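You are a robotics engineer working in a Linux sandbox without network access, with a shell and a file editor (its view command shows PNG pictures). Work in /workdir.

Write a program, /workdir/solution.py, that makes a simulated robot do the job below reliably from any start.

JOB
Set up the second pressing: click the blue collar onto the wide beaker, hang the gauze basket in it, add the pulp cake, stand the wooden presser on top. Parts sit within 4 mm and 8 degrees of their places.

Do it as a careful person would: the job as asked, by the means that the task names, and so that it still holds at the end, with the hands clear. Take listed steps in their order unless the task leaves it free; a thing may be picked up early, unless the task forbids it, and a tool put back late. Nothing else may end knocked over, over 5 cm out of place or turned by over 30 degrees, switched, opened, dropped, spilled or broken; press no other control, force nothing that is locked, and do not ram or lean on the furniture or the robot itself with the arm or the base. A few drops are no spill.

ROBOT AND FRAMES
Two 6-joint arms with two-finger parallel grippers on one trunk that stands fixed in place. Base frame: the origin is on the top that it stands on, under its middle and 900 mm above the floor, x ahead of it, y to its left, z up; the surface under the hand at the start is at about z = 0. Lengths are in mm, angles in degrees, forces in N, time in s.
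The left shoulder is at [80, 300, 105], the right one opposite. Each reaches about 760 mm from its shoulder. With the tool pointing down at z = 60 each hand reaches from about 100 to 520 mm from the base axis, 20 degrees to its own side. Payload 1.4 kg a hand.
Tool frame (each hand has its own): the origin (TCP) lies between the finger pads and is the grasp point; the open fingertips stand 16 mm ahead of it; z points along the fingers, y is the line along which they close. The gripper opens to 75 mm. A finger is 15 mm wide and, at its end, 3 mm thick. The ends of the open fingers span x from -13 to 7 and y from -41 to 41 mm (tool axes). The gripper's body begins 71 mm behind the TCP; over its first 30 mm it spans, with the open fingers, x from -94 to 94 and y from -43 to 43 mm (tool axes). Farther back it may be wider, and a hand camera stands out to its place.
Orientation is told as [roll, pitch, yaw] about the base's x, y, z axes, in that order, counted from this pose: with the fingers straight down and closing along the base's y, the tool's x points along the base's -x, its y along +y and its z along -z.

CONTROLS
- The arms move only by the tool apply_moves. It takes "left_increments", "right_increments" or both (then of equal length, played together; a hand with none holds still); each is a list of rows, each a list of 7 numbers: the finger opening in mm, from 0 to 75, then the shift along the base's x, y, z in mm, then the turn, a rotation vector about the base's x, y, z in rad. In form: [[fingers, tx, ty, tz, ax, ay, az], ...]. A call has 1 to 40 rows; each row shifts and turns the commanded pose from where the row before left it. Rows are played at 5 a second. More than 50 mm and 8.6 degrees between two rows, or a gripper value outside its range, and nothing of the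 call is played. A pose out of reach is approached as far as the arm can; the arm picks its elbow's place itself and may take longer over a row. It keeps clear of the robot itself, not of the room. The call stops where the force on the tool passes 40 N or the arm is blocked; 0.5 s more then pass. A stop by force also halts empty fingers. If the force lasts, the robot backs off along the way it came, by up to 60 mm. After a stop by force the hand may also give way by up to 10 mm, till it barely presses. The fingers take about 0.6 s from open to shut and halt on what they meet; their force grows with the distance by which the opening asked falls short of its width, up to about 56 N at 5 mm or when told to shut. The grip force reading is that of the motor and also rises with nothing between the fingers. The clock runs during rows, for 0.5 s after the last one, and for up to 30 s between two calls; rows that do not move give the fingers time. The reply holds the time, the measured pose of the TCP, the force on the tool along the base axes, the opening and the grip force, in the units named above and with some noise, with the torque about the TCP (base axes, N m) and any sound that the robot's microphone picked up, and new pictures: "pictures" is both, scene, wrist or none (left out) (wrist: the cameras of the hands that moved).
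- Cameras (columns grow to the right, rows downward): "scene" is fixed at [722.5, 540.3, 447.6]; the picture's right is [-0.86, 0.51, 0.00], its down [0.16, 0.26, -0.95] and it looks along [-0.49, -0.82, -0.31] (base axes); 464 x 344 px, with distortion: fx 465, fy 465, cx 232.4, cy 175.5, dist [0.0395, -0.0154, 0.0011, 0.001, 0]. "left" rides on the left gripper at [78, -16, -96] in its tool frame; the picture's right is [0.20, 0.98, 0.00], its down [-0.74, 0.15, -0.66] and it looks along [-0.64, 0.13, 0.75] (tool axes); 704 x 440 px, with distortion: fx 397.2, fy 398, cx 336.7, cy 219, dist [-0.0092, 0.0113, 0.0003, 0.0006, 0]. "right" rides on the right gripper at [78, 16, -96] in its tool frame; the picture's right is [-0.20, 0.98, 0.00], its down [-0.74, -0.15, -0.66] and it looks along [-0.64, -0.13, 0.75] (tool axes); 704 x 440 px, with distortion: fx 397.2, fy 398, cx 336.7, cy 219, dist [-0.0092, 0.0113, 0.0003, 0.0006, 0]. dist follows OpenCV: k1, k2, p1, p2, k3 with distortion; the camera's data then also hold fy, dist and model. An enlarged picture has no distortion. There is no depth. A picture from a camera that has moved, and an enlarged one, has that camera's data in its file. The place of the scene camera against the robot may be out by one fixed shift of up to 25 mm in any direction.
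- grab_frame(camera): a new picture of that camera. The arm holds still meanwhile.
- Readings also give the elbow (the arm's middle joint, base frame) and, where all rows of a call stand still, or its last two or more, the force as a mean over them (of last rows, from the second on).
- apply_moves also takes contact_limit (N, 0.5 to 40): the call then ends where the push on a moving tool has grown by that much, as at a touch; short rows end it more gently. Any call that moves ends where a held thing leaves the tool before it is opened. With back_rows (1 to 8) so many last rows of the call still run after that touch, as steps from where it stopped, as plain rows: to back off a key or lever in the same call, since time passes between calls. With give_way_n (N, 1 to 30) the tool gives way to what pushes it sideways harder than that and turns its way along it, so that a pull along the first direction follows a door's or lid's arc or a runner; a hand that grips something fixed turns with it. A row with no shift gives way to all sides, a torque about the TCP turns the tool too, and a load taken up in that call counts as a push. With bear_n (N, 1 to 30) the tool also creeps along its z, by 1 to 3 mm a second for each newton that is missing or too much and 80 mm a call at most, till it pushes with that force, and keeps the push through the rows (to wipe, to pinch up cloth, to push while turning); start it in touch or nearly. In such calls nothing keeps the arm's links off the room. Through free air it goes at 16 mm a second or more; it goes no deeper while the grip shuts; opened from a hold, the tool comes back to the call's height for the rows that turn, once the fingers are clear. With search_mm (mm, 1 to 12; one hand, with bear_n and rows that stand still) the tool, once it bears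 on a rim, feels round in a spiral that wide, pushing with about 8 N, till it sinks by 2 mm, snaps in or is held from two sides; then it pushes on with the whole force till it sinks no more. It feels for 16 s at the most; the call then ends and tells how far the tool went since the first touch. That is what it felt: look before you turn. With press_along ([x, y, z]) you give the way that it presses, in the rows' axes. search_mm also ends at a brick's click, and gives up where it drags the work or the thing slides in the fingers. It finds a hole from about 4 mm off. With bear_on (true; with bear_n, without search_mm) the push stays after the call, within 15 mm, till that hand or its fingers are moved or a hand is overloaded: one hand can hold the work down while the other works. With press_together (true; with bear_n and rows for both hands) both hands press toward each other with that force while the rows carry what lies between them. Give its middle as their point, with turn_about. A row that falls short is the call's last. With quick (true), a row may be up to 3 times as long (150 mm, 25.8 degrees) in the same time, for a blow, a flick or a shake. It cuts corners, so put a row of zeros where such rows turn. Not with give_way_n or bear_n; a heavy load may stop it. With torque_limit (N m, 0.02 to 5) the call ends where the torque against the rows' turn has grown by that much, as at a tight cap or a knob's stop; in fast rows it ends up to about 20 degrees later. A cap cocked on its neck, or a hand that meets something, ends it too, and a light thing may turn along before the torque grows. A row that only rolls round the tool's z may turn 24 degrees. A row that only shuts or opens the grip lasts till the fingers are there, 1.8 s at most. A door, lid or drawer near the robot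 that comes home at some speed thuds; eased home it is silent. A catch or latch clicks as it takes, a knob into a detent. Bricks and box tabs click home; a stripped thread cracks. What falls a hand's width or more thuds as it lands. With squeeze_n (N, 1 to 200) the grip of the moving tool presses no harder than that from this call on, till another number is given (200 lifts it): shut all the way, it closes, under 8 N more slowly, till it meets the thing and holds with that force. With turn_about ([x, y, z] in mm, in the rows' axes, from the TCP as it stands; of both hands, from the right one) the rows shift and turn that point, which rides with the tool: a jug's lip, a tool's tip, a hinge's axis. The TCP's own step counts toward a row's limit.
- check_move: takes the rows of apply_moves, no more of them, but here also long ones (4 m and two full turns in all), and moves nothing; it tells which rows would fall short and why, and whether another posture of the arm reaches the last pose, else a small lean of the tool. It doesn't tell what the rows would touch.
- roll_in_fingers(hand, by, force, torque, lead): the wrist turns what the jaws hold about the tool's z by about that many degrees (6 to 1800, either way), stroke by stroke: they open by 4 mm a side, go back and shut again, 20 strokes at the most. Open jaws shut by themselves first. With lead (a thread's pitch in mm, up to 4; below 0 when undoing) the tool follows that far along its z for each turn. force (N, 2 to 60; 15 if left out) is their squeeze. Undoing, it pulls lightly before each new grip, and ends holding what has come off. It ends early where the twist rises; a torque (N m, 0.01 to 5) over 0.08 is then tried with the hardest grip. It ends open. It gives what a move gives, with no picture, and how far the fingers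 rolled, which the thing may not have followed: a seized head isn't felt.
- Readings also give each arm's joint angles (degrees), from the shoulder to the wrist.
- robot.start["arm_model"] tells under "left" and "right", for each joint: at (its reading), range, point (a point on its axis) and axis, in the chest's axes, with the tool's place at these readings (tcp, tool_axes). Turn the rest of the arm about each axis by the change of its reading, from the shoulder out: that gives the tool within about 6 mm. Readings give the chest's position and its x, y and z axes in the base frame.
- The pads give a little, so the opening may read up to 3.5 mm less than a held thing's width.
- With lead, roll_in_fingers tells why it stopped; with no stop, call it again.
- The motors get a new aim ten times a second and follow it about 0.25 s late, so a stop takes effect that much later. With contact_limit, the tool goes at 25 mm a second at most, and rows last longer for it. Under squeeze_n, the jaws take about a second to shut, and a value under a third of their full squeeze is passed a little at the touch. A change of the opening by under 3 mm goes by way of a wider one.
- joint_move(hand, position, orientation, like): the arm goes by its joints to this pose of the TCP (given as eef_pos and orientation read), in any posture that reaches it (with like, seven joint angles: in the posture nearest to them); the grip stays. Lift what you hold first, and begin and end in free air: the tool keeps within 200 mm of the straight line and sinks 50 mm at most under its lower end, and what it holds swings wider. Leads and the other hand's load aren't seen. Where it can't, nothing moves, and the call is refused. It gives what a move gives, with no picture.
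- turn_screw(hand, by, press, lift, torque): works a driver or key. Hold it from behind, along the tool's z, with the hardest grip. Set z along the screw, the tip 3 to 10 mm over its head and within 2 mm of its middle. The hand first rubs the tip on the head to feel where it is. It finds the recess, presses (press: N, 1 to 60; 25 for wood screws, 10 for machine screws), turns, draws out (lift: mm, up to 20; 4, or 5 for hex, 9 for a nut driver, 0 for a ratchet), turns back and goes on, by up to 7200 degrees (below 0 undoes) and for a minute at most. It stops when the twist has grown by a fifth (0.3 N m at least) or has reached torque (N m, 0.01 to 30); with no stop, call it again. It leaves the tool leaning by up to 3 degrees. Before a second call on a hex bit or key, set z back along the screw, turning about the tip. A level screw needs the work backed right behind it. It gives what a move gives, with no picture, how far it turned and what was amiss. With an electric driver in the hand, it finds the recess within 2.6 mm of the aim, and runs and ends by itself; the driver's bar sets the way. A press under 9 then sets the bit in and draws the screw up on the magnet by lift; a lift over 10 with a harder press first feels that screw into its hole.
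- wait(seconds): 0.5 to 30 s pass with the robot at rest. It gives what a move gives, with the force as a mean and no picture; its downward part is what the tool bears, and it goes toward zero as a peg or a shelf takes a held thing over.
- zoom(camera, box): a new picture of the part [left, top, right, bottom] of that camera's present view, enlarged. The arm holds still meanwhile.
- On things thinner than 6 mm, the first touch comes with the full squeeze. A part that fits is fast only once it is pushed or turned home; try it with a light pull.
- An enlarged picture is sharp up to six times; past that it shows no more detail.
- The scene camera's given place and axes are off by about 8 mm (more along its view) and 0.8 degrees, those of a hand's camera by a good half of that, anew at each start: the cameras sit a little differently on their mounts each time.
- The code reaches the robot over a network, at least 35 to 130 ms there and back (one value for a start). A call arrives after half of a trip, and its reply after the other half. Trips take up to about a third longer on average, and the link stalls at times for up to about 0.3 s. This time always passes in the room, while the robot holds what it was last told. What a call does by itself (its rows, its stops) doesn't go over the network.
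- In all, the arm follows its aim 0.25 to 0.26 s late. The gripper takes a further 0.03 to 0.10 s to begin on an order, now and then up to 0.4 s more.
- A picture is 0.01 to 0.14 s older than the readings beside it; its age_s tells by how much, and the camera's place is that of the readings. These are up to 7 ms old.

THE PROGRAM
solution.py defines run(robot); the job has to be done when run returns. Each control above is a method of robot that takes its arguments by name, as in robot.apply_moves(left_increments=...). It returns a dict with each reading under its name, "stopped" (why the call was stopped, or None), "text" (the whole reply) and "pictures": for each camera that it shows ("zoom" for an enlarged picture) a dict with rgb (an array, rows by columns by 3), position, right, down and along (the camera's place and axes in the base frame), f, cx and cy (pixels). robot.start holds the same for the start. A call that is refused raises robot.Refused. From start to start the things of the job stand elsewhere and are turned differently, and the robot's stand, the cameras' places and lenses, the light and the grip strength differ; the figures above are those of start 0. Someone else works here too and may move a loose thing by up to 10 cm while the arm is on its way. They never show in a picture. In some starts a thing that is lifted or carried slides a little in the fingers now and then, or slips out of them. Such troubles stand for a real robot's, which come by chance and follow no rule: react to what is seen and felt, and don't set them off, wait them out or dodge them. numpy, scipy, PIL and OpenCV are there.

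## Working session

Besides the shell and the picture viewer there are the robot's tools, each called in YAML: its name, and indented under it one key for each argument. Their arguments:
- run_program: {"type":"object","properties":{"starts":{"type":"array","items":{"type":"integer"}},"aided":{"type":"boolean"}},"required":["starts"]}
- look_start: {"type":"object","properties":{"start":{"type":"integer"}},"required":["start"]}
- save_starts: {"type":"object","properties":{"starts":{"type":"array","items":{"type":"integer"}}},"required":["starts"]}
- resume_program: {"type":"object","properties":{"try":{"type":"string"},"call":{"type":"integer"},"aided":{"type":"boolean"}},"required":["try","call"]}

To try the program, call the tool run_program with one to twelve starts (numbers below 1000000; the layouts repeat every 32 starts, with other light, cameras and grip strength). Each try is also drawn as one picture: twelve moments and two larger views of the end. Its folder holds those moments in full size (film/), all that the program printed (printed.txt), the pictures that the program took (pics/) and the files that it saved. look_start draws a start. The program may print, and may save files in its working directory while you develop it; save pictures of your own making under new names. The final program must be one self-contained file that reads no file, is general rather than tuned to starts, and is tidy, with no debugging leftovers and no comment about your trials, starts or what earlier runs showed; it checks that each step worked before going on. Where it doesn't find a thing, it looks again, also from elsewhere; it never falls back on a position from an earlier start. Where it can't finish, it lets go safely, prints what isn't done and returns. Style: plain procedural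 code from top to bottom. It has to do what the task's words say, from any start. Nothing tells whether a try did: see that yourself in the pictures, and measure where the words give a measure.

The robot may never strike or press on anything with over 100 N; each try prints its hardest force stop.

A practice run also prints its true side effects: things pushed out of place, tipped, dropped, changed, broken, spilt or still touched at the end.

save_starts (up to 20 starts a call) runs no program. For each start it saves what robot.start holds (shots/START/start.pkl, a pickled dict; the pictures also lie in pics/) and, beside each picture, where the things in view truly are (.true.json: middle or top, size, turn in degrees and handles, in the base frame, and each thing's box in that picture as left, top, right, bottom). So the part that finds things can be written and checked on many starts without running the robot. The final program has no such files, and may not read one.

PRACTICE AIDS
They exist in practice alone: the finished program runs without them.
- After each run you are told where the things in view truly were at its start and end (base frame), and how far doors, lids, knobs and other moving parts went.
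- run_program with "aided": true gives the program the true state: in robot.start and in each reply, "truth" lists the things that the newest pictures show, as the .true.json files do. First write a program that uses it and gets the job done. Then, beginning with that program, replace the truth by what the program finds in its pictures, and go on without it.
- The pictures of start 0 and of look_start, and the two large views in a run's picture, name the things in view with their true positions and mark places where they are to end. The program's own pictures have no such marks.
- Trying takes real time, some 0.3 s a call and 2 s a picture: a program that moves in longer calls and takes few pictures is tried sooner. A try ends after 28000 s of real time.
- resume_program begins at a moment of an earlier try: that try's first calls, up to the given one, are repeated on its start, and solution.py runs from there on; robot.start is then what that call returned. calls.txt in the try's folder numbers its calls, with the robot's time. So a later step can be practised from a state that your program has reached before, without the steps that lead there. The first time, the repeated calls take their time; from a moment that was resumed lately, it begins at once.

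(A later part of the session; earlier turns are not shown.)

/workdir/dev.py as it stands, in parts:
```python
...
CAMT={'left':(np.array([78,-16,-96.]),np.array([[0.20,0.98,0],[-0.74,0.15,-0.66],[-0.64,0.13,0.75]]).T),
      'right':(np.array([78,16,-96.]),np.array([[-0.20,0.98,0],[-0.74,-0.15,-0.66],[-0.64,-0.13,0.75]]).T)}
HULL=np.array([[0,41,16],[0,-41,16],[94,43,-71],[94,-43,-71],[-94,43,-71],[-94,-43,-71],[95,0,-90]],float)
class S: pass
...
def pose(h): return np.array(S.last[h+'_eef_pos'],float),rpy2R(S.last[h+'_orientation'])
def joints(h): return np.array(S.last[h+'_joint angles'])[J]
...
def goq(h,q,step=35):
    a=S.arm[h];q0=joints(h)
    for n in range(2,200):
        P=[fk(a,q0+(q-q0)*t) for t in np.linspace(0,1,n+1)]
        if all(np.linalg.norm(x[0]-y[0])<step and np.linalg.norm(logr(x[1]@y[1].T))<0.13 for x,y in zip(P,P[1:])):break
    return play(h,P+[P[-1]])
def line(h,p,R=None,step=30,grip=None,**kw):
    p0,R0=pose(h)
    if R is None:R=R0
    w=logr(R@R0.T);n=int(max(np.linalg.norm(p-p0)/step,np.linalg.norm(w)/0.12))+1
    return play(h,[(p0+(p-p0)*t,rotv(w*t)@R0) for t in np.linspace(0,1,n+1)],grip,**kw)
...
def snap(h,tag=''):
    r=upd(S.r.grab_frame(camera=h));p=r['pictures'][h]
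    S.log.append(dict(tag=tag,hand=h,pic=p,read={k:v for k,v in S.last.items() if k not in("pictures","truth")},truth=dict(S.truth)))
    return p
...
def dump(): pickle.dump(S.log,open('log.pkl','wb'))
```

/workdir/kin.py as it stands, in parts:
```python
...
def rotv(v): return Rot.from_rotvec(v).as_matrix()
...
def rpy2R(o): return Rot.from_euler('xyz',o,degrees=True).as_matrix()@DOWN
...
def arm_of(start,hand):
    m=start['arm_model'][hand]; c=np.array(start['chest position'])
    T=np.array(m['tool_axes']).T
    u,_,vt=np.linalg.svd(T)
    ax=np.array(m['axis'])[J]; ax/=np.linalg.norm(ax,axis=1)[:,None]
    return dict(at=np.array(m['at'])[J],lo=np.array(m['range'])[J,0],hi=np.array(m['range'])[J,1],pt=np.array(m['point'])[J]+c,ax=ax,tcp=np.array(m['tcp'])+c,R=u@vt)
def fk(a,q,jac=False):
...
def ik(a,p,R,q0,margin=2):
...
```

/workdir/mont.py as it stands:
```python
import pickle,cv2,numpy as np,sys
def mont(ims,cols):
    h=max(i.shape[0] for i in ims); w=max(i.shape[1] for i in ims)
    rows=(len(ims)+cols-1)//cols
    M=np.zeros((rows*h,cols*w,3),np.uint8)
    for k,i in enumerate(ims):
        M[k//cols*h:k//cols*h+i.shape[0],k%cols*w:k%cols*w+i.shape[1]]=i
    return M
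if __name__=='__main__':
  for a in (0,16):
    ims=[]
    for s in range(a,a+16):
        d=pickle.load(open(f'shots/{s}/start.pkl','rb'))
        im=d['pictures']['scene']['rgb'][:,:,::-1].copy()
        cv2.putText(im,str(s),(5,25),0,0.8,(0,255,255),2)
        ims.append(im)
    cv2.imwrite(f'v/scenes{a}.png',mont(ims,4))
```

View /workdir/v/a.png

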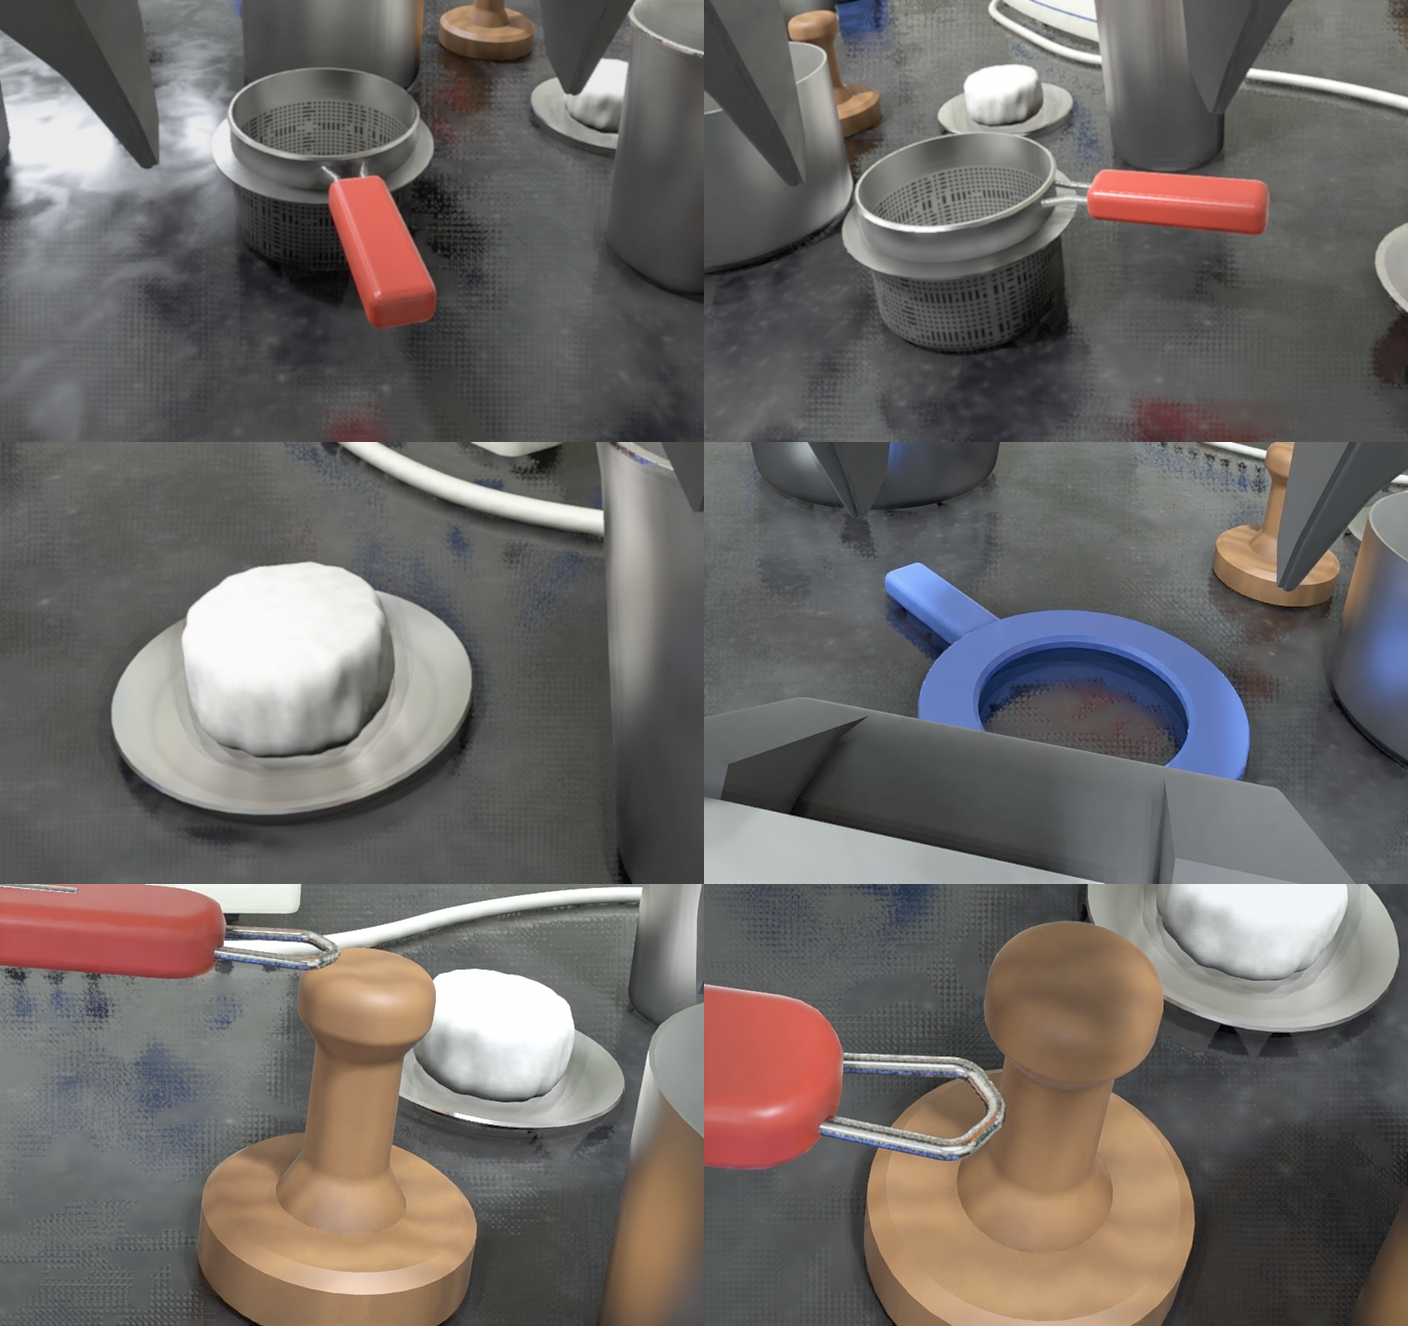

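```bash
cd /workdir; cat > geo.py <<'E'
import pickle,cv2,numpy as np
from kin import *
from scipy.optimize import least_squares
from scipy.ndimage import gaussian_filter1d
np.set_printoptions(precision=2,suppress=True,linewidth=160)
def proj(p,X):
    v=X-p['position'];z=v@p['along'];x=v@p['right']/z;y=v@p['down']/z
    if 'dist' in p:
        k1,k2,p1,p2,_=p['dist'];r=x*x+y*y;k=1+k1*r+k2*r*r
        x,y=x*k+2*p1*x*y+p2*(r+2*x*x),y*k+p1*(r+2*y*y)+2*p2*x*y
    return np.stack([p['cx']+p['f']*x,p['cy']+p.get('fy',p['f'])*y],-1)
TH=np.linspace(0,2*np.pi,180,endpoint=False)
def circ(x,r,z,th=TH):
    R=rotv([x[3],x[4],0]);return x[:3]+np.c_[r*np.cos(th),r*np.sin(th),np.full(len(th),z)]@R.T
def draw(p,x,cs,im=None,s=1):
    if im is None: im=cv2.resize((255*(p['rgb'][:,:,::-1]/255)**.7).astype(np.uint8),None,fx=s,fy=s,interpolation=cv2.INTER_CUBIC)
    for r,z in cs:
        for u in proj(p,circ(x,r,z))[::2]: cv2.circle(im,(int((u[0]+.5)*s*8-4),int((u[1]+.5)*s*8-4)),6,(0,255,0),-1,cv2.LINE_AA,3)
    return im
def meas(p,x,r,z,rng,ridge=False):
    u=proj(p,circ(x,r,z));n=proj(p,circ(x,r,z,TH+.01))-u;n=np.c_[n[:,1],-n[:,0]];n/=np.linalg.norm(n,axis=1)[:,None]
    t=np.arange(-rng-4,rng+4.1,.5);m=(u[:,None]+n[:,None]*t[None,:,None]).astype(np.float32)
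    pr=cv2.remap(p['rgb'].astype(np.float32),m[...,0],m[...,1],cv2.INTER_LINEAR,borderValue=(np.nan,)*3)
    g=np.maximum(0,-gaussian_filter1d(pr.sum(2),3,axis=1,order=2)) if ridge else np.linalg.norm(gaussian_filter1d(pr,1.6,axis=1,order=1),axis=2)
    g=np.nan_to_num(g)*(abs(t)<=rng);k=g.argmax(1);w=g.max(1)
    return u+n*t[k][:,None],n,w>(.3 if ridge else 1)
def fit(p,x,cs,rngs=(25,12,6,3,3),free=(),ridge=()):
    cs=np.array(cs,float)
    for rng in rngs:
        M=[meas(p,x,r,z,rng,i in ridge) for i,(r,z) in enumerate(cs)]
        def un(v):
            c=cs.copy()
            for k,(i,j) in enumerate(free): c[i,j]=v[5+k]
            return v[:5],c
        def res(v):
            x,c=un(v);return np.concatenate([((proj(p,circ(x,r,z))-m)*n).sum(1)[ok] for (r,z),(m,n,ok) in zip(c,M)])
        s=least_squares(res,np.r_[x,[cs[i,j] for i,j in free]],loss='cauchy',f_scale=max(.4,rng/8),x_scale='jac');x,cs=un(s.x)
    return x,cs,(abs(s.fun)<1).mean()
E
python3 - <<'E'
from geo import *
from mont import mont
L=[l for l in pickle.load(open('runs/008_start17/log.pkl','rb')) if 'box' in l]
def init(p,uv,z,z0):
    d=p['along']+p['right']*(uv[0]-p['cx'])/p['f']+p['down']*(uv[1]-p['cy'])/p['f'];X=p['position']+d*(z-p['position'][2])/d[2];return np.r_[X[:2],z0,0,0]
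ims=[]
for i in (1,2,3,6,7,9):
    im=(255*(L[i]['pic']['rgb'][:,:,::-1]/255)**.7).astype(np.uint8).copy()
    for x in range(0,704,100): cv2.putText(im,'|'+str(x),(x,12),0,.4,(0,255,255))
    for y in range(100,440,100): cv2.putText(im,'_'+str(y),(0,y),0,.4,(0,255,255))
    ims.append(im)
cv2.imwrite('v/a.png',mont(ims,2))
E
```

```text
(no output)
```

View /workdir/v/a.png

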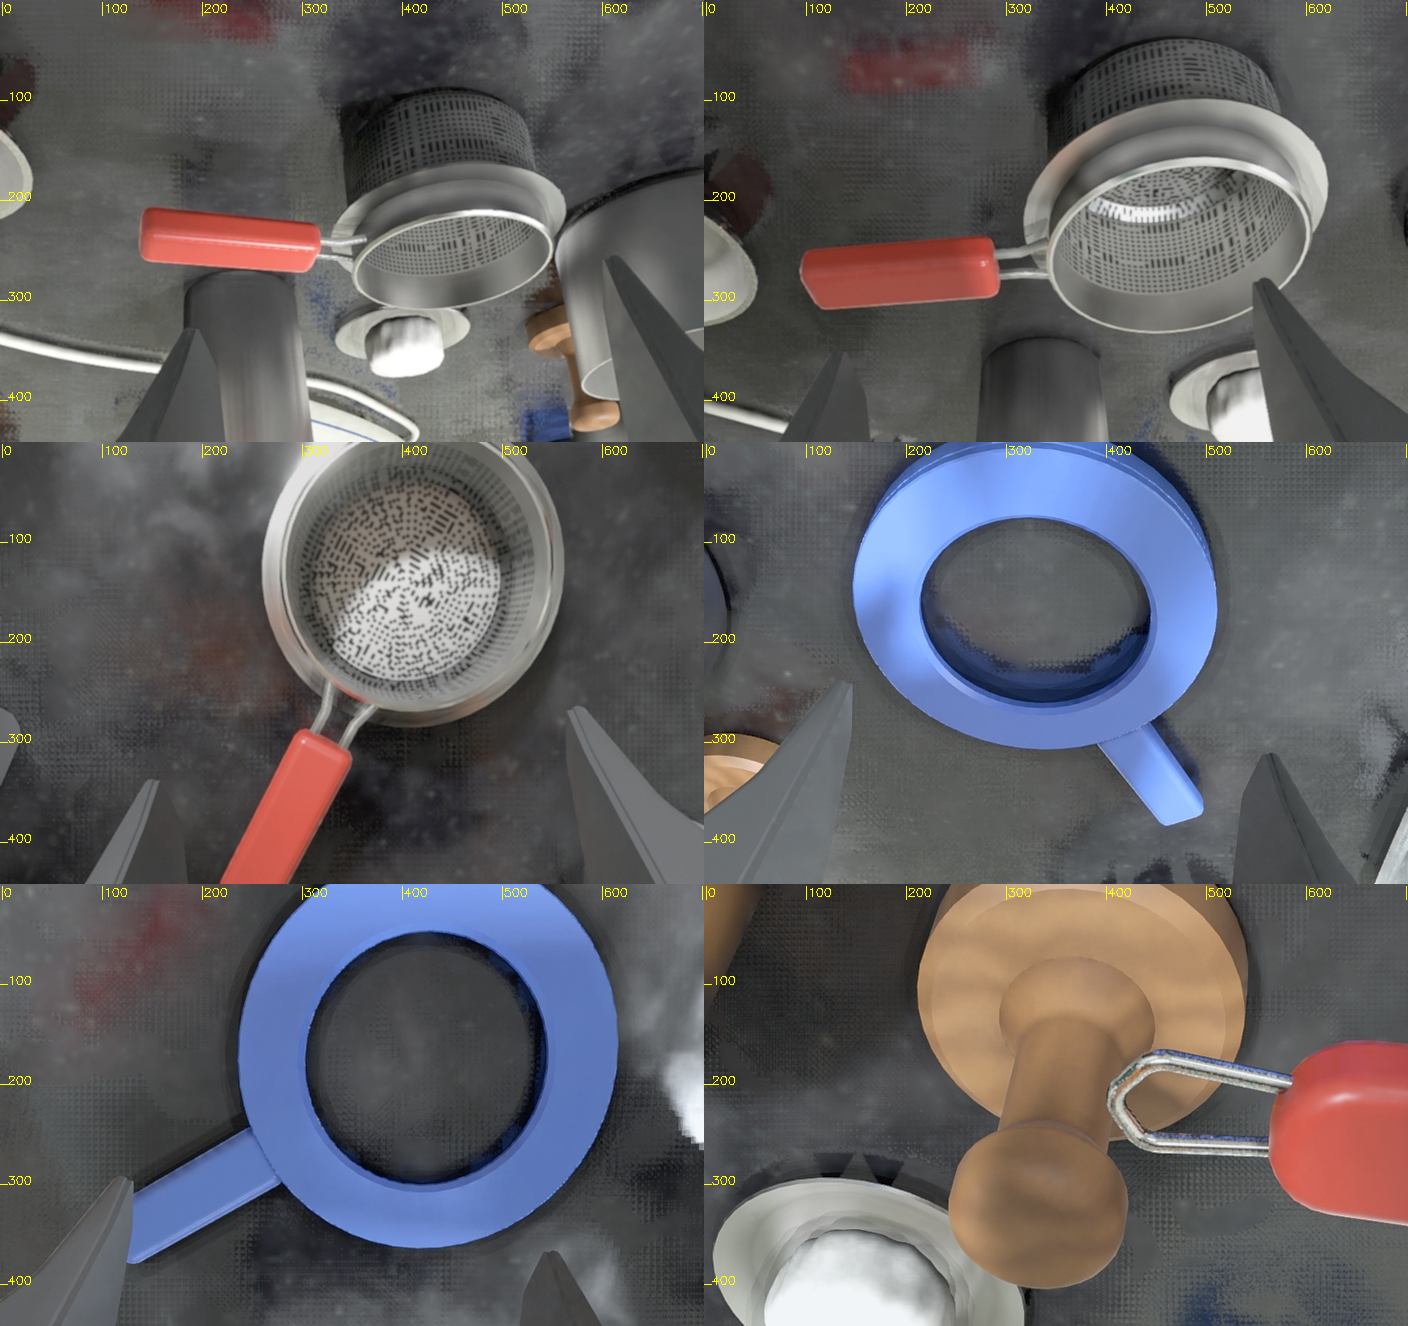

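```bash
cd /workdir; cat >> geo.py <<'E'
def init(p,uv,z,z0):
    d=p['along']+p['right']*(uv[0]-p['cx'])/p['f']+p['down']*(uv[1]-p['cy'])/p['f'];X=p['position']+d*(z-p['position'][2])/d[2];return np.r_[X[:2],z0,0,0]
def on(p,x,uv,z):
    R=rotv([x[3],x[4],0]);c=R.T@(p['position']-x[:3]);d=R.T@(p['along']+p['right']*(uv[0]-p['cx'])/p['f']+p['down']*(uv[1]-p['cy'])/p['f']);return c+d*(z-c[2])/d[2]
def handfit(p,pts,x0,cs,free):
    cs=np.array(cs,float)
    def un(v):
        c=cs.copy()
        for k,(i,j) in enumerate(free): c[i,j]=v[5+k]
        return v[:5],c
    def res(v):
        x,c=un(v);return np.array([np.hypot(*on(p,x,u,z)[:2])-r for (r,z),us in zip(c,pts) for u in us])
    s=least_squares(res,np.r_[x0,[cs[i,j] for i,j in free]],x_scale='jac');return un(s.x)
E
python3 - <<'E'
from geo import *
from mont import mont
L=[l['pic'] for l in pickle.load(open('runs/008_start17/log.pkl','rb')) if 'box' in l]
K=[l['pic'] for l in pickle.load(open('runs/005_start1/log.pkl','rb')) if 'box' in l]
ims=[]
p=L[2]
x,cs=handfit(p,[[(345,255),(480,160),(607,220),(460,331),(380,314),(560,174),(400,183),(590,272)],[(321,222),(480,100),(624,185),(380,132),(580,122),(607,232)]],init(p,(475,245),59,0),[(39,58),(47,43)],[(0,0),(1,1)])
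print(x,cs)
x,cs,q=fit(p,x,cs,(5,3,3),free=[(0,0),(1,1)],ridge=[0]);print('basket',x,cs,q,np.degrees(x[3:]))
ims.append(draw(p,x,list(cs)+[(37,0),(38,42)]))
for z in(50,53,56,59):print(z,[ (round(np.hypot(*on(p,x,u,z)[:2]),1)) for u in((290,265),(97,275))],[on(p,x,u,z)[:2] for u in((200,243),(200,302))])
p=L[1]
x,cs2=handfit(p,[[(353,272),(460,211),(551,243),(430,308),(380,302),(520,218),(390,230),(520,282)],[(333,235),(460,163),(564,207),(380,181),(530,173)]],init(p,(450,260),59,0),cs,[])
x,cs,q=fit(p,x,cs,(5,3,3),free=[(0,0),(1,1)],ridge=[0]);print('basket',x,cs,q,np.degrees(x[3:]))
ims.append(draw(p,x,list(cs)+[(37,0),(38,42)]))
for p,uv in((K[1],(443,210)),(L[6],(330,160))):
    x,cs,q=fit(p,init(p,uv,15,0),[(62.5,15),(40,12)],(12,8,5,3));
    x,cs,q=fit(p,x,cs,(3,3),free=[(1,0),(1,1)]);print('collar',x,cs,q,np.degrees(x[3:]))
    ims.append(draw(p,x,list(cs)+[(62.5,0)]))
p=L[7];x,cs,q=fit(p,init(p,(427,175),15,0),[(62.5,15),(40,12)],(20,12,8,5,3));x,cs,q=fit(p,x,cs,(3,3),free=[(1,0)]);print('collar',x,cs,q);print([on(p,x,u,15) for u in((252,245),(278,298),(135,378))])
p=K[2];x,cs,q=fit(p,init(p,(352,198),14,0),[(33.5,14)],(20,12,8,5,3));print(x,q)
p=L[8]
im=(255*(p['rgb'][:,:,::-1]/255)**.7).astype(np.uint8).copy();ims.append(im)
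p=L[9];x,cs=handfit(p,[[(214,110),(542,100),(300,229),(450,255),(520,190),(235,180)],[(228,110),(523,130),(380,5),(290,20),(490,45)]],init(p,(378,120),14,0),[(33.5,13),(30.5,15)],[(1,0)]);print(x,cs)
x,cs,q=fit(p,x,cs,(4,3),free=[(1,0),(1,1)]);print(x,cs,q);ims.append(draw(p,x,list(cs)+[(15.5,15),(10,25),(10,55),(15,65),(15,73),(11,78),(33.5,0)]))
cv2.imwrite('v/a.png',mont(ims,2))
E
```

```text
[190.31 -72.49  -2.76   0.04   0.03] [[39.92 58.  ]
 [47.   43.19]]
basket [188.21 -73.79  -0.02   0.03   0.03] [[38.62 58.  ]
 [47.   43.07]] 0.9046153846153846 [1.63 1.88]
50 [np.float64(57.8), np.float64(121.9)] [array([ -6.16, -84.18]), array([ 23.9 , -91.11])]
53 [np.float64(57.0), np.float64(120.0)] [array([ -9.5 , -83.19]), array([ 19.98, -89.98])]
56 [np.float64(56.4), np.float64(118.3)] [array([-12.85, -82.19]), array([ 16.05, -88.85])]
59 [np.float64(56.1), np.float64(116.6)] [array([-16.19, -81.2 ]), array([ 12.13, -87.72])]
basket [181.77 -76.52  -2.54   0.01   0.04] [[38.62 58.  ]
 [47.   43.11]] 0.817629179331307 [0.4  2.03]
collar [233.65 229.68   3.52   0.03  -0.02] [[62.5  15.  ]
 [39.5  13.56]] 0.7090301003344481 [ 1.78 -1.15]
collar [236.15 235.75   0.01   0.01   0.03] [[62.5  15.  ]
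 [39.62 11.62]] 0.8638888888888889 [0.66 1.98]
collar [233.89 229.77   3.4   -0.01   0.04] [[62.5  15.  ]
 [40.42 12.  ]] 0.9452887537993921
[array([56.85, 25.44, 15.  ]), array([47.15, 42.86, 15.  ]), array([97.71, 75.93, 15.  ])]
[343.59  41.32   8.12  -0.     0.04] 1.0
[341.13 100.67   4.41   0.02   0.03] [[33.5  13.  ]
 [29.99 15.  ]]
[341.54  98.97   2.46   0.01   0.03] [[33.5  13.  ]
 [29.97 15.96]] 0.7909967845659164
```

View /workdir/v/a.png

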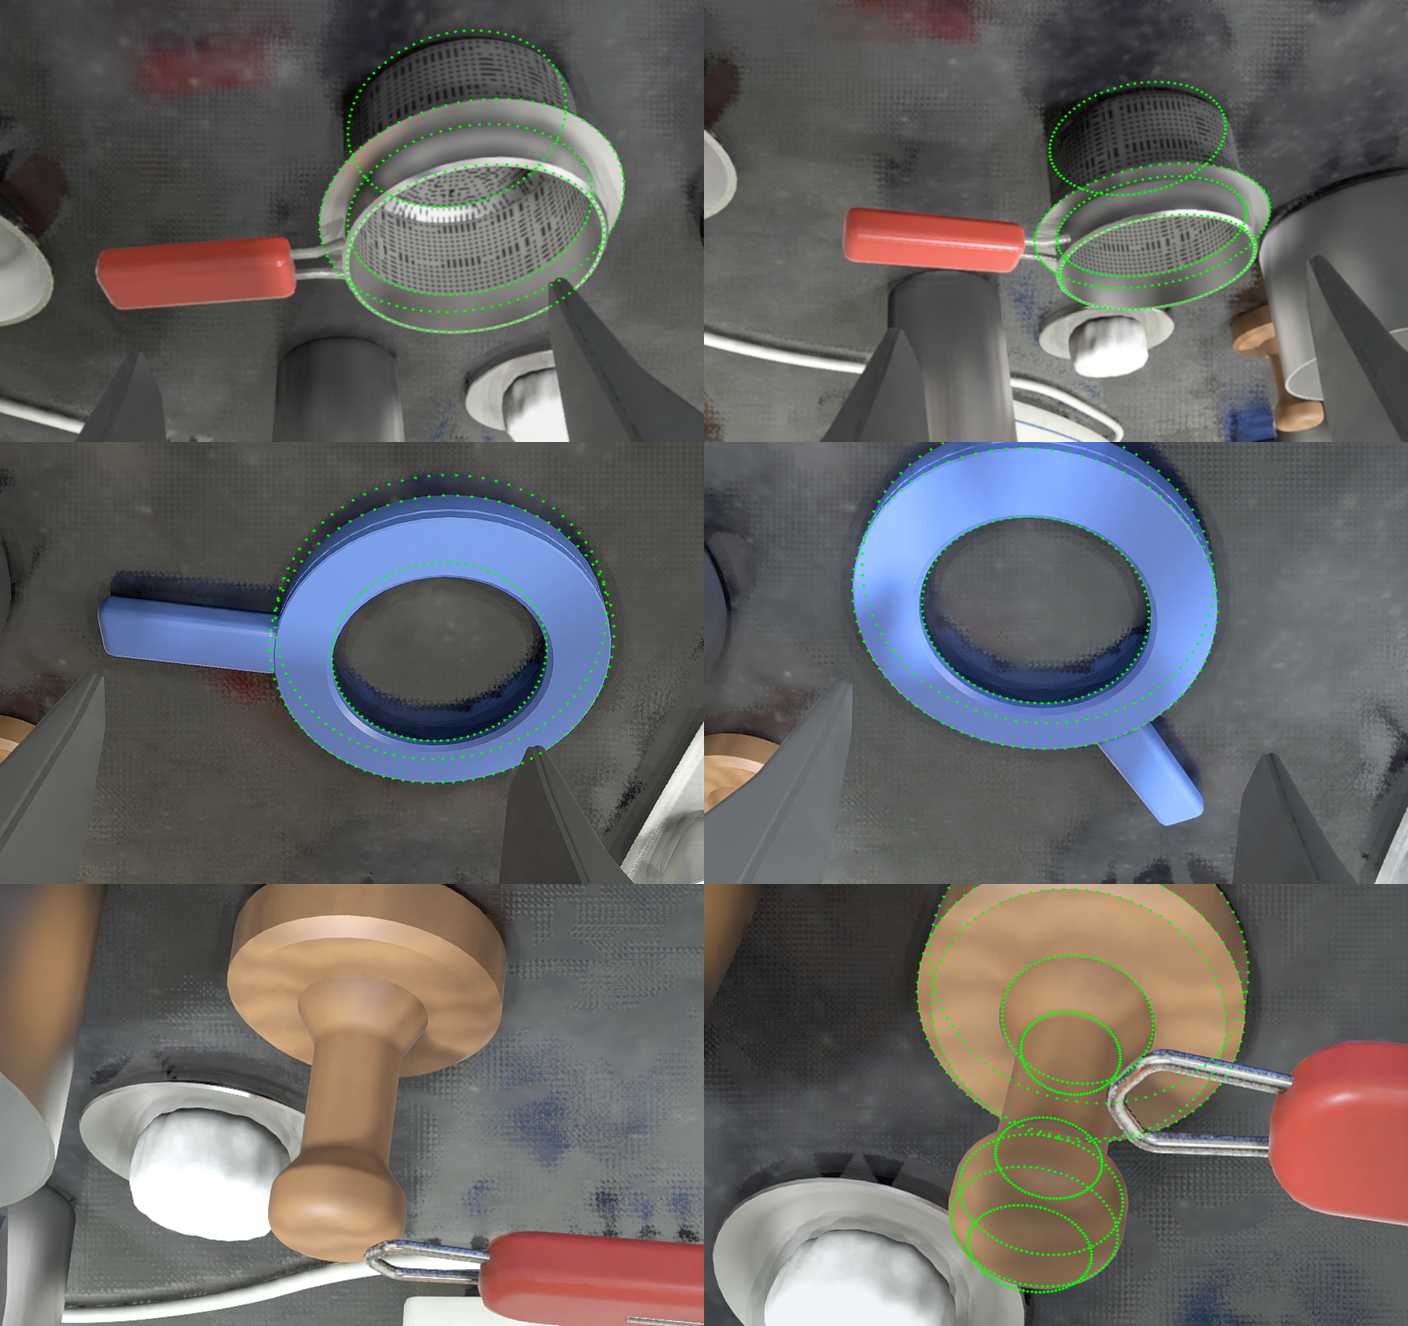

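```bash
cd /workdir; python3 - <<'E'
import pickle,numpy as np
from kin import *
exec(open('dev.py').read())
np.set_printoptions(precision=0,suppress=True,linewidth=160)
d=pickle.load(open('shots/0/start.pkl','rb'))
a=arm_of(d,'right');ct,cR=CAMT['right']
rng=np.random.default_rng(0)
for T in ((260,-130,30),(340,-30,30),(150,-30,30),(300,-320,30),(140,-470,30),(330,-420,30)):
  T=np.array(T,float);out=[]
  def res(q):
    p,R,_,P=fk(a,q,True);c=p+R@ct;v=T-c;dd=np.linalg.norm(v);x=(R@cR).T@v/dd
    w=np.array([0,(140-219)/397,1]);w/=np.linalg.norm(w)
    H=np.vstack([p+HULL@R.T,P[2:]])
    return np.r_[(x-w)*40,(c[2]-420)/25,(v/dd-[0,0,-1])*5,np.maximum(0,210-H[:,2])/3,np.maximum(0,-380-H[:,1])/3,np.maximum(0,H[:,0]-440)/3,np.maximum(0,-40-H[:,0])/3,np.maximum(0,H[:,2]-520)/3]
  for k in range(8):
    s=least_squares(res,[rng.uniform(0,80),-10,70,70,rng.uniform(30,150),rng.uniform(-100,100)],bounds=(a['lo']+6,a['hi']-6),max_nfev=80)
    out.append((round(s.cost,1),s.x))
  out.sort(key=lambda x:x[0]);seen=set()
  print(T)
  for c,q in out:
    if c in seen: continue
    seen.add(c);p,R=fk(a,q);cc=p+R@ct;v=T-cc
    print('   ',c,q,'cam',cc,'tcp',p,'steep',round(np.degrees(np.arccos(-v[2]/np.linalg.norm(v)))),'right',(R@cR)[:,0].round(1)*10)
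# wall cabinet from scene 12
p=pickle.load(open('shots/12/start.pkl','rb'))['pictures']['scene']
for uv in ((130,76),(277,76)):
  r=p['along']+p['right']*(uv[0]-p['cx'])/p['f']+p['down']*(uv[1]-p['cy'])/p['f']
  for y in(-350,-400): print(p['position']+r*(y-p['position'][1])/r[1])
import json
for s in (11,22,26,28):
  print([(t['name'],t['centre']) for t in json.load(open(f'shots/{s}/pics/000_scene.true.json'))['things'] if 'plug' in t['name'] or 'socket' in t['name'] or 'grinder' in t['name']])
E
```

```text
[ 260. -130.   30.]
    1.3 [ 15. -28. 105.  82.  66. 112.] cam [ 232. -122.  383.] tcp [ 237. -144.  261.] steep 5 right [10. -3.  1.]
    4.5 [  69.  -24.  110.   82.  118. -112.] cam [ 261. -162.  349.] tcp [ 242. -144.  227.] steep 6 right [ -2. -10.  -1.]
[340. -30.  30.]
    0.1 [ 23.   1.  77.  82.  63. 112.] cam [320. -50. 417.] tcp [324. -64. 293.] steep 4 right [10. -1.  0.]
    0.7 [  70.   -5.   87.   82.  125. -112.] cam [283. -84. 408.] tcp [281. -62. 286.] steep 12 right [ -2. -10.  -2.]
[150. -30.  30.]
    0.5 [ 42. -29. 104.  82.  62. 112.] cam [122. -71. 404.] tcp [136. -77. 280.] steep 8 right [10.  2.  1.]
    2.7 [ 103.  -23.  108.   82.  122. -112.] cam [148. -71. 366.] tcp [130. -62. 243.] steep 7 right [ 4. -9. -1.]
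[ 300. -320.   30.]
    5.0 [-10. -28. 105.  82.  81. 112.] cam [ 301. -223.  356.] tcp [ 289. -271.  242.] steep 17 right [ 7. -7.  2.]
    6.3 [  30.  -31.  117.   82.  121. -112.] cam [ 276. -334.  346.] tcp [ 278. -312.  223.] steep 5 right [-8. -6. -1.]
[ 140. -470.   30.]
    152.0 [ -2. -28. 104.  82. 104. 112.] cam [ 300. -221.  322.] tcp [ 285. -309.  234.] steep 45 right [ 7. -6.  4.]
    225.6 [  25.  -26.  120.   82.  136. -112.] cam [ 286. -342.  350.] tcp [ 287. -357.  226.] steep 31 right [-8. -5.  1.]
[ 330. -420.   30.]
    4.4 [  29.  -26.  118.   82.  137. -112.] cam [ 285. -329.  362.] tcp [ 292. -344.  238.] steep 17 right [-8. -6.  0.]
    7.0 [ -2. -27.  98.  82.  97. 112.] cam [ 300. -211.  366.] tcp [ 298. -288.  268.] steep 32 right [ 7. -6.  4.]
[ 653. -350.  597.]
[ 664. -400.  594.]
[ -68. -350.  597.]
[ -72. -400.  594.]
[('mixer plug', [260.0, -473.0, 210.0])]
[('mixer plug', [260.0, -473.0, 210.0])]
[]
[('mixer plug', [260.0, -473.0, 210.0])]
```

```bash
cd /workdir; cat > ex5.py <<'E'
PARK=np.array([0,-28,95,80,90,0.])
SUR=[[-2,-28,104,82,104,112],[0,-22,92,82,75,112],[20,-5,80,82,63,112],[42,-29,104,82,62,112]]
def run(robot):
    init(robot)
    np.set_printoptions(precision=1,suppress=True)
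    for h in('left','right'):
        p,R=pose(h);line(h,p+[-30,0,90],rpy2R([0,-15,0]));goq(h,PARK)
    for h in('right','left'):
        for q in SUR:
            goq(h,np.array(q,float));snap(h,'survey')
        goq(h,PARK)
    rng=np.random.default_rng(0)
    for h in('right','left'):
      y0=300 if h=='left' else -300
      for n in('blue collar','wide steel beaker','wooden presser','pulp cake','gauze basket'):
        if n not in S.truth: print('unseen',n);continue
        T=np.array(S.truth[n]['centre']);v=T[:2]-[60,y0];r=np.linalg.norm(v)
        if r>400 or r<170:continue
        az=np.degrees(np.arctan2(v[1],v[0]));R=rpy2R([0,-rng.uniform(3,15),az+rng.uniform(-40,40)])
        p=np.r_[T[:2]+(R@[1,0,0])[:2]*max(0,120-T[2]*1.6)*.3,150]
        q,e=ik(S.arm[h],p,R,[abs(az)*.5,0,90,80,90,0],4)
        if e>40: print('far',n,e);continue
        q0=joints(h);m=(q0+q)/2;m[2]-=8;goq(h,m);goq(h,q);snap(h,n)
      goq(h,PARK)
    dump()
E
cat kin.py dev.py ex5.py > solution.py
```

```text
(no output)
```

run_program:
  starts: [32,53,43,56]
  aided: true

```text
start 32: the program ran to its end; ended at 51 s after 36 calls; force stops 0; side effects: none; picture: runs/009_start32/film.png
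truly, at the start (base frame, mm): wide steel beaker middle [228.0, -285.0, 40.0], turned -90.0 degrees; gauze basket middle [167.0, -464.0, 30.0], turned -86.0 degrees; pulp cake middle [378.0, -369.0, 15.0], turned -87.0 degrees; wooden presser middle [345.0, -255.0, 39.0], turned -90.0 degrees; blue collar middle [171.0, -91.0, 8.0], turned 166.0 degrees; mixer speed dial middle [524.0, -356.0, 89.0], turned to -0.0 degrees (shut 0.0, open 105.0); steel saucer middle [378.0, -369.0, 4.0], turned -87.0 degrees; teaspoon middle [500.0, 265.0, 7.0], turned -6.0 degrees; mixer reset button middle [590.0, -296.0, 86.0], slid to -0.0 (shut 0.0, open 3.0); square bowl middle [341.0, 117.0, 32.0], turned -78.0 degrees; square plate middle [296.0, 156.0, 8.0], turned -85.0 degrees; steel tumbler middle [344.0, -487.0, 53.0], turned -90.0 degrees; strainer middle [447.0, -94.0, 76.0], turned -139.0 degrees; mixer grinder middle [628.0, -402.0, 100.0], turned -132.0 degrees; mixer coupler middle [628.0, -402.0, 184.0], turned to -0.0 degrees (shut 0.0, open 360.0); mixer cord middle [497.0, -523.0, 18.0]
truly, at the end (base frame, mm): wide steel beaker middle [228.0, -285.0, 40.0], turned -90.0 degrees; gauze basket middle [167.0, -464.0, 30.0], turned -86.0 degrees; pulp cake middle [378.0, -369.0, 15.0], turned -87.0 degrees; wooden presser middle [345.0, -255.0, 39.0], turned -90.0 degrees; blue collar middle [171.0, -91.0, 8.0], turned 166.0 degrees; steel saucer middle [378.0, -369.0, 4.0], turned -87.0 degrees; steel tumbler middle [344.0, -487.0, 53.0], turned -90.0 degrees; square plate middle [296.0, 156.0, 8.0], turned -85.0 degrees; square bowl middle [341.0, 117.0, 32.0], turned -78.0 degrees; chilli paste bowl middle [235.0, 97.0, 18.0], turned -90.0 degrees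; mixer speed dial middle [524.0, -356.0, 89.0], turned to -0.0 degrees (shut 0.0, open 105.0); strainer middle [447.0, -94.0, 76.0], turned -139.0 degrees; teaspoon middle [500.0, 265.0, 7.0], turned -6.0 degrees; mixer reset button middle [590.0, -296.0, 86.0], slid to -0.0 (shut 0.0, open 3.0); mixer coupler middle [628.0, -402.0, 184.0], turned to -0.0 degrees (shut 0.0, open 360.0); mixer cord middle [497.0, -523.0, 18.0]
truly, parts that move: mixer speed dial turns from 0 (shut) to 105 (open) degrees: -0 at the start, -0 to -0 on the way, -0 at the end; mixer reset button slides from 0 (shut) to 3 (open) mm: -0 at the start, -0 to -0 on the way, -0 at the end; mixer coupler turns from 0 (shut) to 360 (open) degrees: -0 at the start, -0 to -0 on the way, -0 at the end

start 53: the program ran to its end; ended at 53 s after 36 calls; force stops 0; side effects: none; picture: runs/009_start53/film.png
truly, at the start (base frame, mm): wide steel beaker middle [228.0, -285.0, 40.0], turned -90.0 degrees; gauze basket middle [48.0, -474.0, 30.0], turned -168.0 degrees; pulp cake middle [388.0, -361.0, 15.0], turned -93.0 degrees; wooden presser middle [345.0, -255.0, 39.0], turned -90.0 degrees; blue collar middle [219.0, -106.0, 8.0], turned 23.0 degrees; steel saucer middle [388.0, -361.0, 4.0], turned -93.0 degrees; mixer speed dial middle [524.0, -356.0, 89.0], turned to -0.0 degrees (shut 0.0, open 105.0); teaspoon middle [500.0, 265.0, 7.0], turned -6.0 degrees; mixer reset button middle [590.0, -296.0, 86.0], slid to -0.0 (shut 0.0, open 3.0); square bowl middle [341.0, 117.0, 32.0], turned -78.0 degrees; square plate middle [296.0, 156.0, 8.0], turned -85.0 degrees; steel tumbler middle [344.0, -487.0, 53.0], turned -90.0 degrees; strainer middle [447.0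, -94.0, 76.0], turned -139.0 degrees; mixer grinder middle [628.0, -402.0, 100.0], turned -132.0 degrees; mixer cord middle [497.0, -523.0, 18.0]; chilli paste bowl middle [235.0, 97.0, 18.0], turned -90.0 degrees
truly, at the end (base frame, mm): wide steel beaker middle [228.0, -285.0, 40.0], turned -90.0 degrees; gauze basket middle [48.0, -474.0, 30.0], turned -168.0 degrees; pulp cake middle [388.0, -361.0, 15.0], turned -93.0 degrees; wooden presser middle [345.0, -255.0, 39.0], turned -90.0 degrees; blue collar middle [219.0, -106.0, 8.0], turned 23.0 degrees; steel saucer middle [388.0, -361.0, 4.0], turned -93.0 degrees; steel tumbler middle [344.0, -487.0, 53.0], turned -90.0 degrees; square plate middle [296.0, 156.0, 8.0], turned -85.0 degrees; square bowl middle [341.0, 117.0, 32.0], turned -78.0 degrees; chilli paste bowl middle [235.0, 97.0, 18.0], turned -90.0 degrees; mixer speed dial middle [524.0, -356.0, 89.0], turned to -0.0 degrees (shut 0.0, open 105.0); strainer middle [447.0, -94.0, 76.0], turned -139.0 degrees; mixer reset button middle [590.0, -296.0, 86.0], slid to -0.0 (shut 0.0, open 3.0); mixer coupler middle [628.0, -402.0, 184.0], turned to -0.0 degrees (shut 0.0, open 360.0); coconut pulp middle [511.0, -40.0, 67.0]; mixer cord middle [497.0, -523.0, 18.0]
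truly, parts that move: mixer speed dial turns from 0 (shut) to 105 (open) degrees: -0 at the start, -0 to -0 on the way, -0 at the end; mixer reset button slides from 0 (shut) to 3 (open) mm: -0 at the start, -0 to -0 on the way, -0 at the end; mixer coupler turns from 0 (shut) to 360 (open) degrees: -0 at the start, -0 to -0 on the way, -0 at the end

start 43: the program ran to its end; ended at 55 s after 39 calls; force stops 0; side effects: none; picture: runs/009_start43/film.png
truly, at the start (base frame, mm): wide steel beaker middle [228.0, 115.0, 40.0], turned -90.0 degrees; gauze basket middle [163.0, -118.0, 30.0], turned -178.0 degrees; pulp cake middle [388.0, 56.0, 15.0], turned -94.0 degrees; wooden presser middle [165.0, -6.0, 39.0], turned 153.0 degrees; blue collar middle [250.0, 301.0, 8.0], turned 5.0 degrees; strainer middle [445.0, 308.0, 76.0], turned -141.0 degrees; coconut pulp middle [510.0, 360.0, 67.0]; steel pot middle [513.0, 361.0, 50.0], turned -90.0 degrees; kitchen scale tare button middle [545.0, -264.0, 19.0], slid to -0.0 (shut 0.0, open 2.0); garlic bowl middle [220.0, -230.0, 12.0], turned -90.0 degrees; mixer cord middle [497.0, -123.0, 18.0]; steel tumbler middle [344.0, -87.0, 53.0], turned -90.0 degrees; kitchen scale middle [600.0, -350.0, 9.0], turned 180.0 degrees; square bowl middle [341.0, 517.0, 32.0], turned -78.0 degrees; steel saucer middle [388.0, 56.0, 4.0], turned -94.0 degrees; mixer reset button middle [590.0, 104.0, 86.0], slid to -0.0 (shut 0.0, open 3.0)
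truly, at the end (base frame, mm): wide steel beaker middle [228.0, 115.0, 40.0], turned -90.0 degrees; gauze basket middle [163.0, -118.0, 30.0], turned -178.0 degrees; pulp cake middle [388.0, 56.0, 15.0], turned -94.0 degrees; wooden presser middle [165.0, -6.0, 39.0], turned 153.0 degrees; blue collar middle [250.0, 301.0, 8.0], turned 5.0 degrees; mixer plug middle [260.0, -473.0, 210.0], turned -180.0 degrees; peeled garlic clove middle [230.0, -231.0, 8.0]; garlic bowl middle [220.0, -230.0, 12.0], turned -90.0 degrees; peeled garlic clove middle [210.0, -228.0, 8.0]; strainer middle [445.0, 308.0, 76.0], turned -141.0 degrees; steel tumbler middle [344.0, -87.0, 53.0], turned -90.0 degrees; coconut pulp middle [510.0, 360.0, 67.0]; steel pot middle [513.0, 361.0, 50.0], turned -90.0 degrees; steel saucer middle [388.0, 56.0, 4.0], turned -94.0 degrees; kitchen scale tare button middle [545.0, -264.0, 19.0], slid to -0.0 (shut 0.0, open 2.0); mixer cord middle [497.0, -123.0, 18.0]
truly, parts that move: kitchen scale tare button slides from 0 (shut) to 2 (open) mm: -0 at the start, -0 to -0 on the way, -0 at the end; mixer reset button slides from 0 (shut) to 3 (open) mm: -0 at the start, -0 to -0 on the way, -0 at the end; socket switch turns from -8 (shut) to 8 (open) degrees: 8 at the start, 8 to 8 on the way, 8 at the end; mixer speed dial turns from 0 (shut) to 105 (open) degrees: -0 at the start, -0 to -0 on the way, -0 at the end

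start 56: the program ran to its end; ended at 61 s after 42 calls; force stops 0; side effects: none; picture: runs/009_start56/film.png
truly, at the start (base frame, mm): wide steel beaker middle [228.0, 65.0, 40.0], turned -90.0 degrees; gauze basket middle [218.0, -105.0, 30.0], turned -92.0 degrees; pulp cake middle [99.0, -29.0, 13.0], turned -163.0 degrees; wooden presser middle [345.0, 95.0, 39.0], turned -90.0 degrees; blue collar middle [255.0, 259.0, 8.0], turned 83.0 degrees; strainer middle [447.0, 257.0, 76.0], turned -139.0 degrees; coconut pulp middle [511.0, 311.0, 67.0]; steel pot middle [513.0, 311.0, 50.0], turned -90.0 degrees; kitchen scale tare button middle [545.0, -314.0, 19.0], slid to -0.0 (shut 0.0, open 2.0); steel tumbler middle [344.0, -137.0, 53.0], turned -90.0 degrees; mixer cord middle [497.0, -173.0, 18.0]; square bowl middle [341.0, 467.0, 32.0], turned -78.0 degrees; garlic bowl middle [220.0, -280.0, 12.0], turned -90.0 degrees; chilli paste bowl middle [235.0, 447.0, 18.0], turned -90.0 degrees; kitchen scale middle [600.0, -400.0, 9.0], turned 180.0 degrees; square plate middle [296.0, 506.0, 8.0], turned -85.0 degrees
truly, at the end (base frame, mm): wide steel beaker middle [228.0, 65.0, 40.0], turned -90.0 degrees; gauze basket middle [218.0, -105.0, 30.0], turned -92.0 degrees; pulp cake middle [99.0, -29.0, 13.0], turned -163.0 degrees; wooden presser middle [345.0, 95.0, 39.0], turned -90.0 degrees; blue collar middle [255.0, 259.0, 8.0], turned 83.0 degrees; mixer plug middle [260.0, -523.0, 210.0], turned -180.0 degrees; peeled garlic clove middle [230.0, -281.0, 8.0]; garlic bowl middle [220.0, -280.0, 12.0], turned -90.0 degrees; peeled garlic clove middle [210.0, -278.0, 8.0]; steel tumbler middle [344.0, -137.0,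 53.0], turned -90.0 degrees; strainer middle [447.0, 257.0, 76.0], turned -139.0 degrees; chilli paste bowl middle [235.0, 447.0, 18.0], turned -90.0 degrees; square bowl middle [341.0, 467.0, 32.0], turned -78.0 degrees; coconut pulp middle [511.0, 311.0, 67.0]; square plate middle [296.0, 506.0, 8.0], turned -85.0 degrees; steel pot middle [513.0, 311.0, 50.0], turned -90.0 degrees
truly, parts that move: kitchen scale tare button slides from 0 (shut) to 2 (open) mm: -0 at the start, -0 to -0 on the way, -0 at the end; mixer speed dial turns from 0 (shut) to 105 (open) degrees: -0 at the start, -0 to -0 on the way, -0 at the end; socket switch turns from -8 (shut) to 8 (open) degrees: 8 at the start, 8 to 8 on the way, 8 at the end; mixer reset button slides from 0 (shut) to 3 (open) mm: -0 at the start, -0 to -0 on the way, -0 at the end; top right counter unit drawer slides from 0 (shut) to 475 (open) mm: 0 at the start, 0 to 0 on the way, 0 at the end
```

```bash
cd /workdir; python3 - <<'E'
import pickle,cv2,numpy as np
from mont import mont
ims=[]
for s,idx in((53,(0,1,2,3)),(43,(2,3,5,6,7)),(56,(3,9,10))):
    L=pickle.load(open(f'runs/009_start{s}/log.pkl','rb'))
    ims+=[cv2.resize(L[i]['pic']['rgb'][:,:,::-1],None,fx=.7,fy=.7,interpolation=cv2.INTER_AREA) for i in idx]
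cv2.imwrite('v/a.png',mont(ims,3))
E
```

```text
(no output)
```

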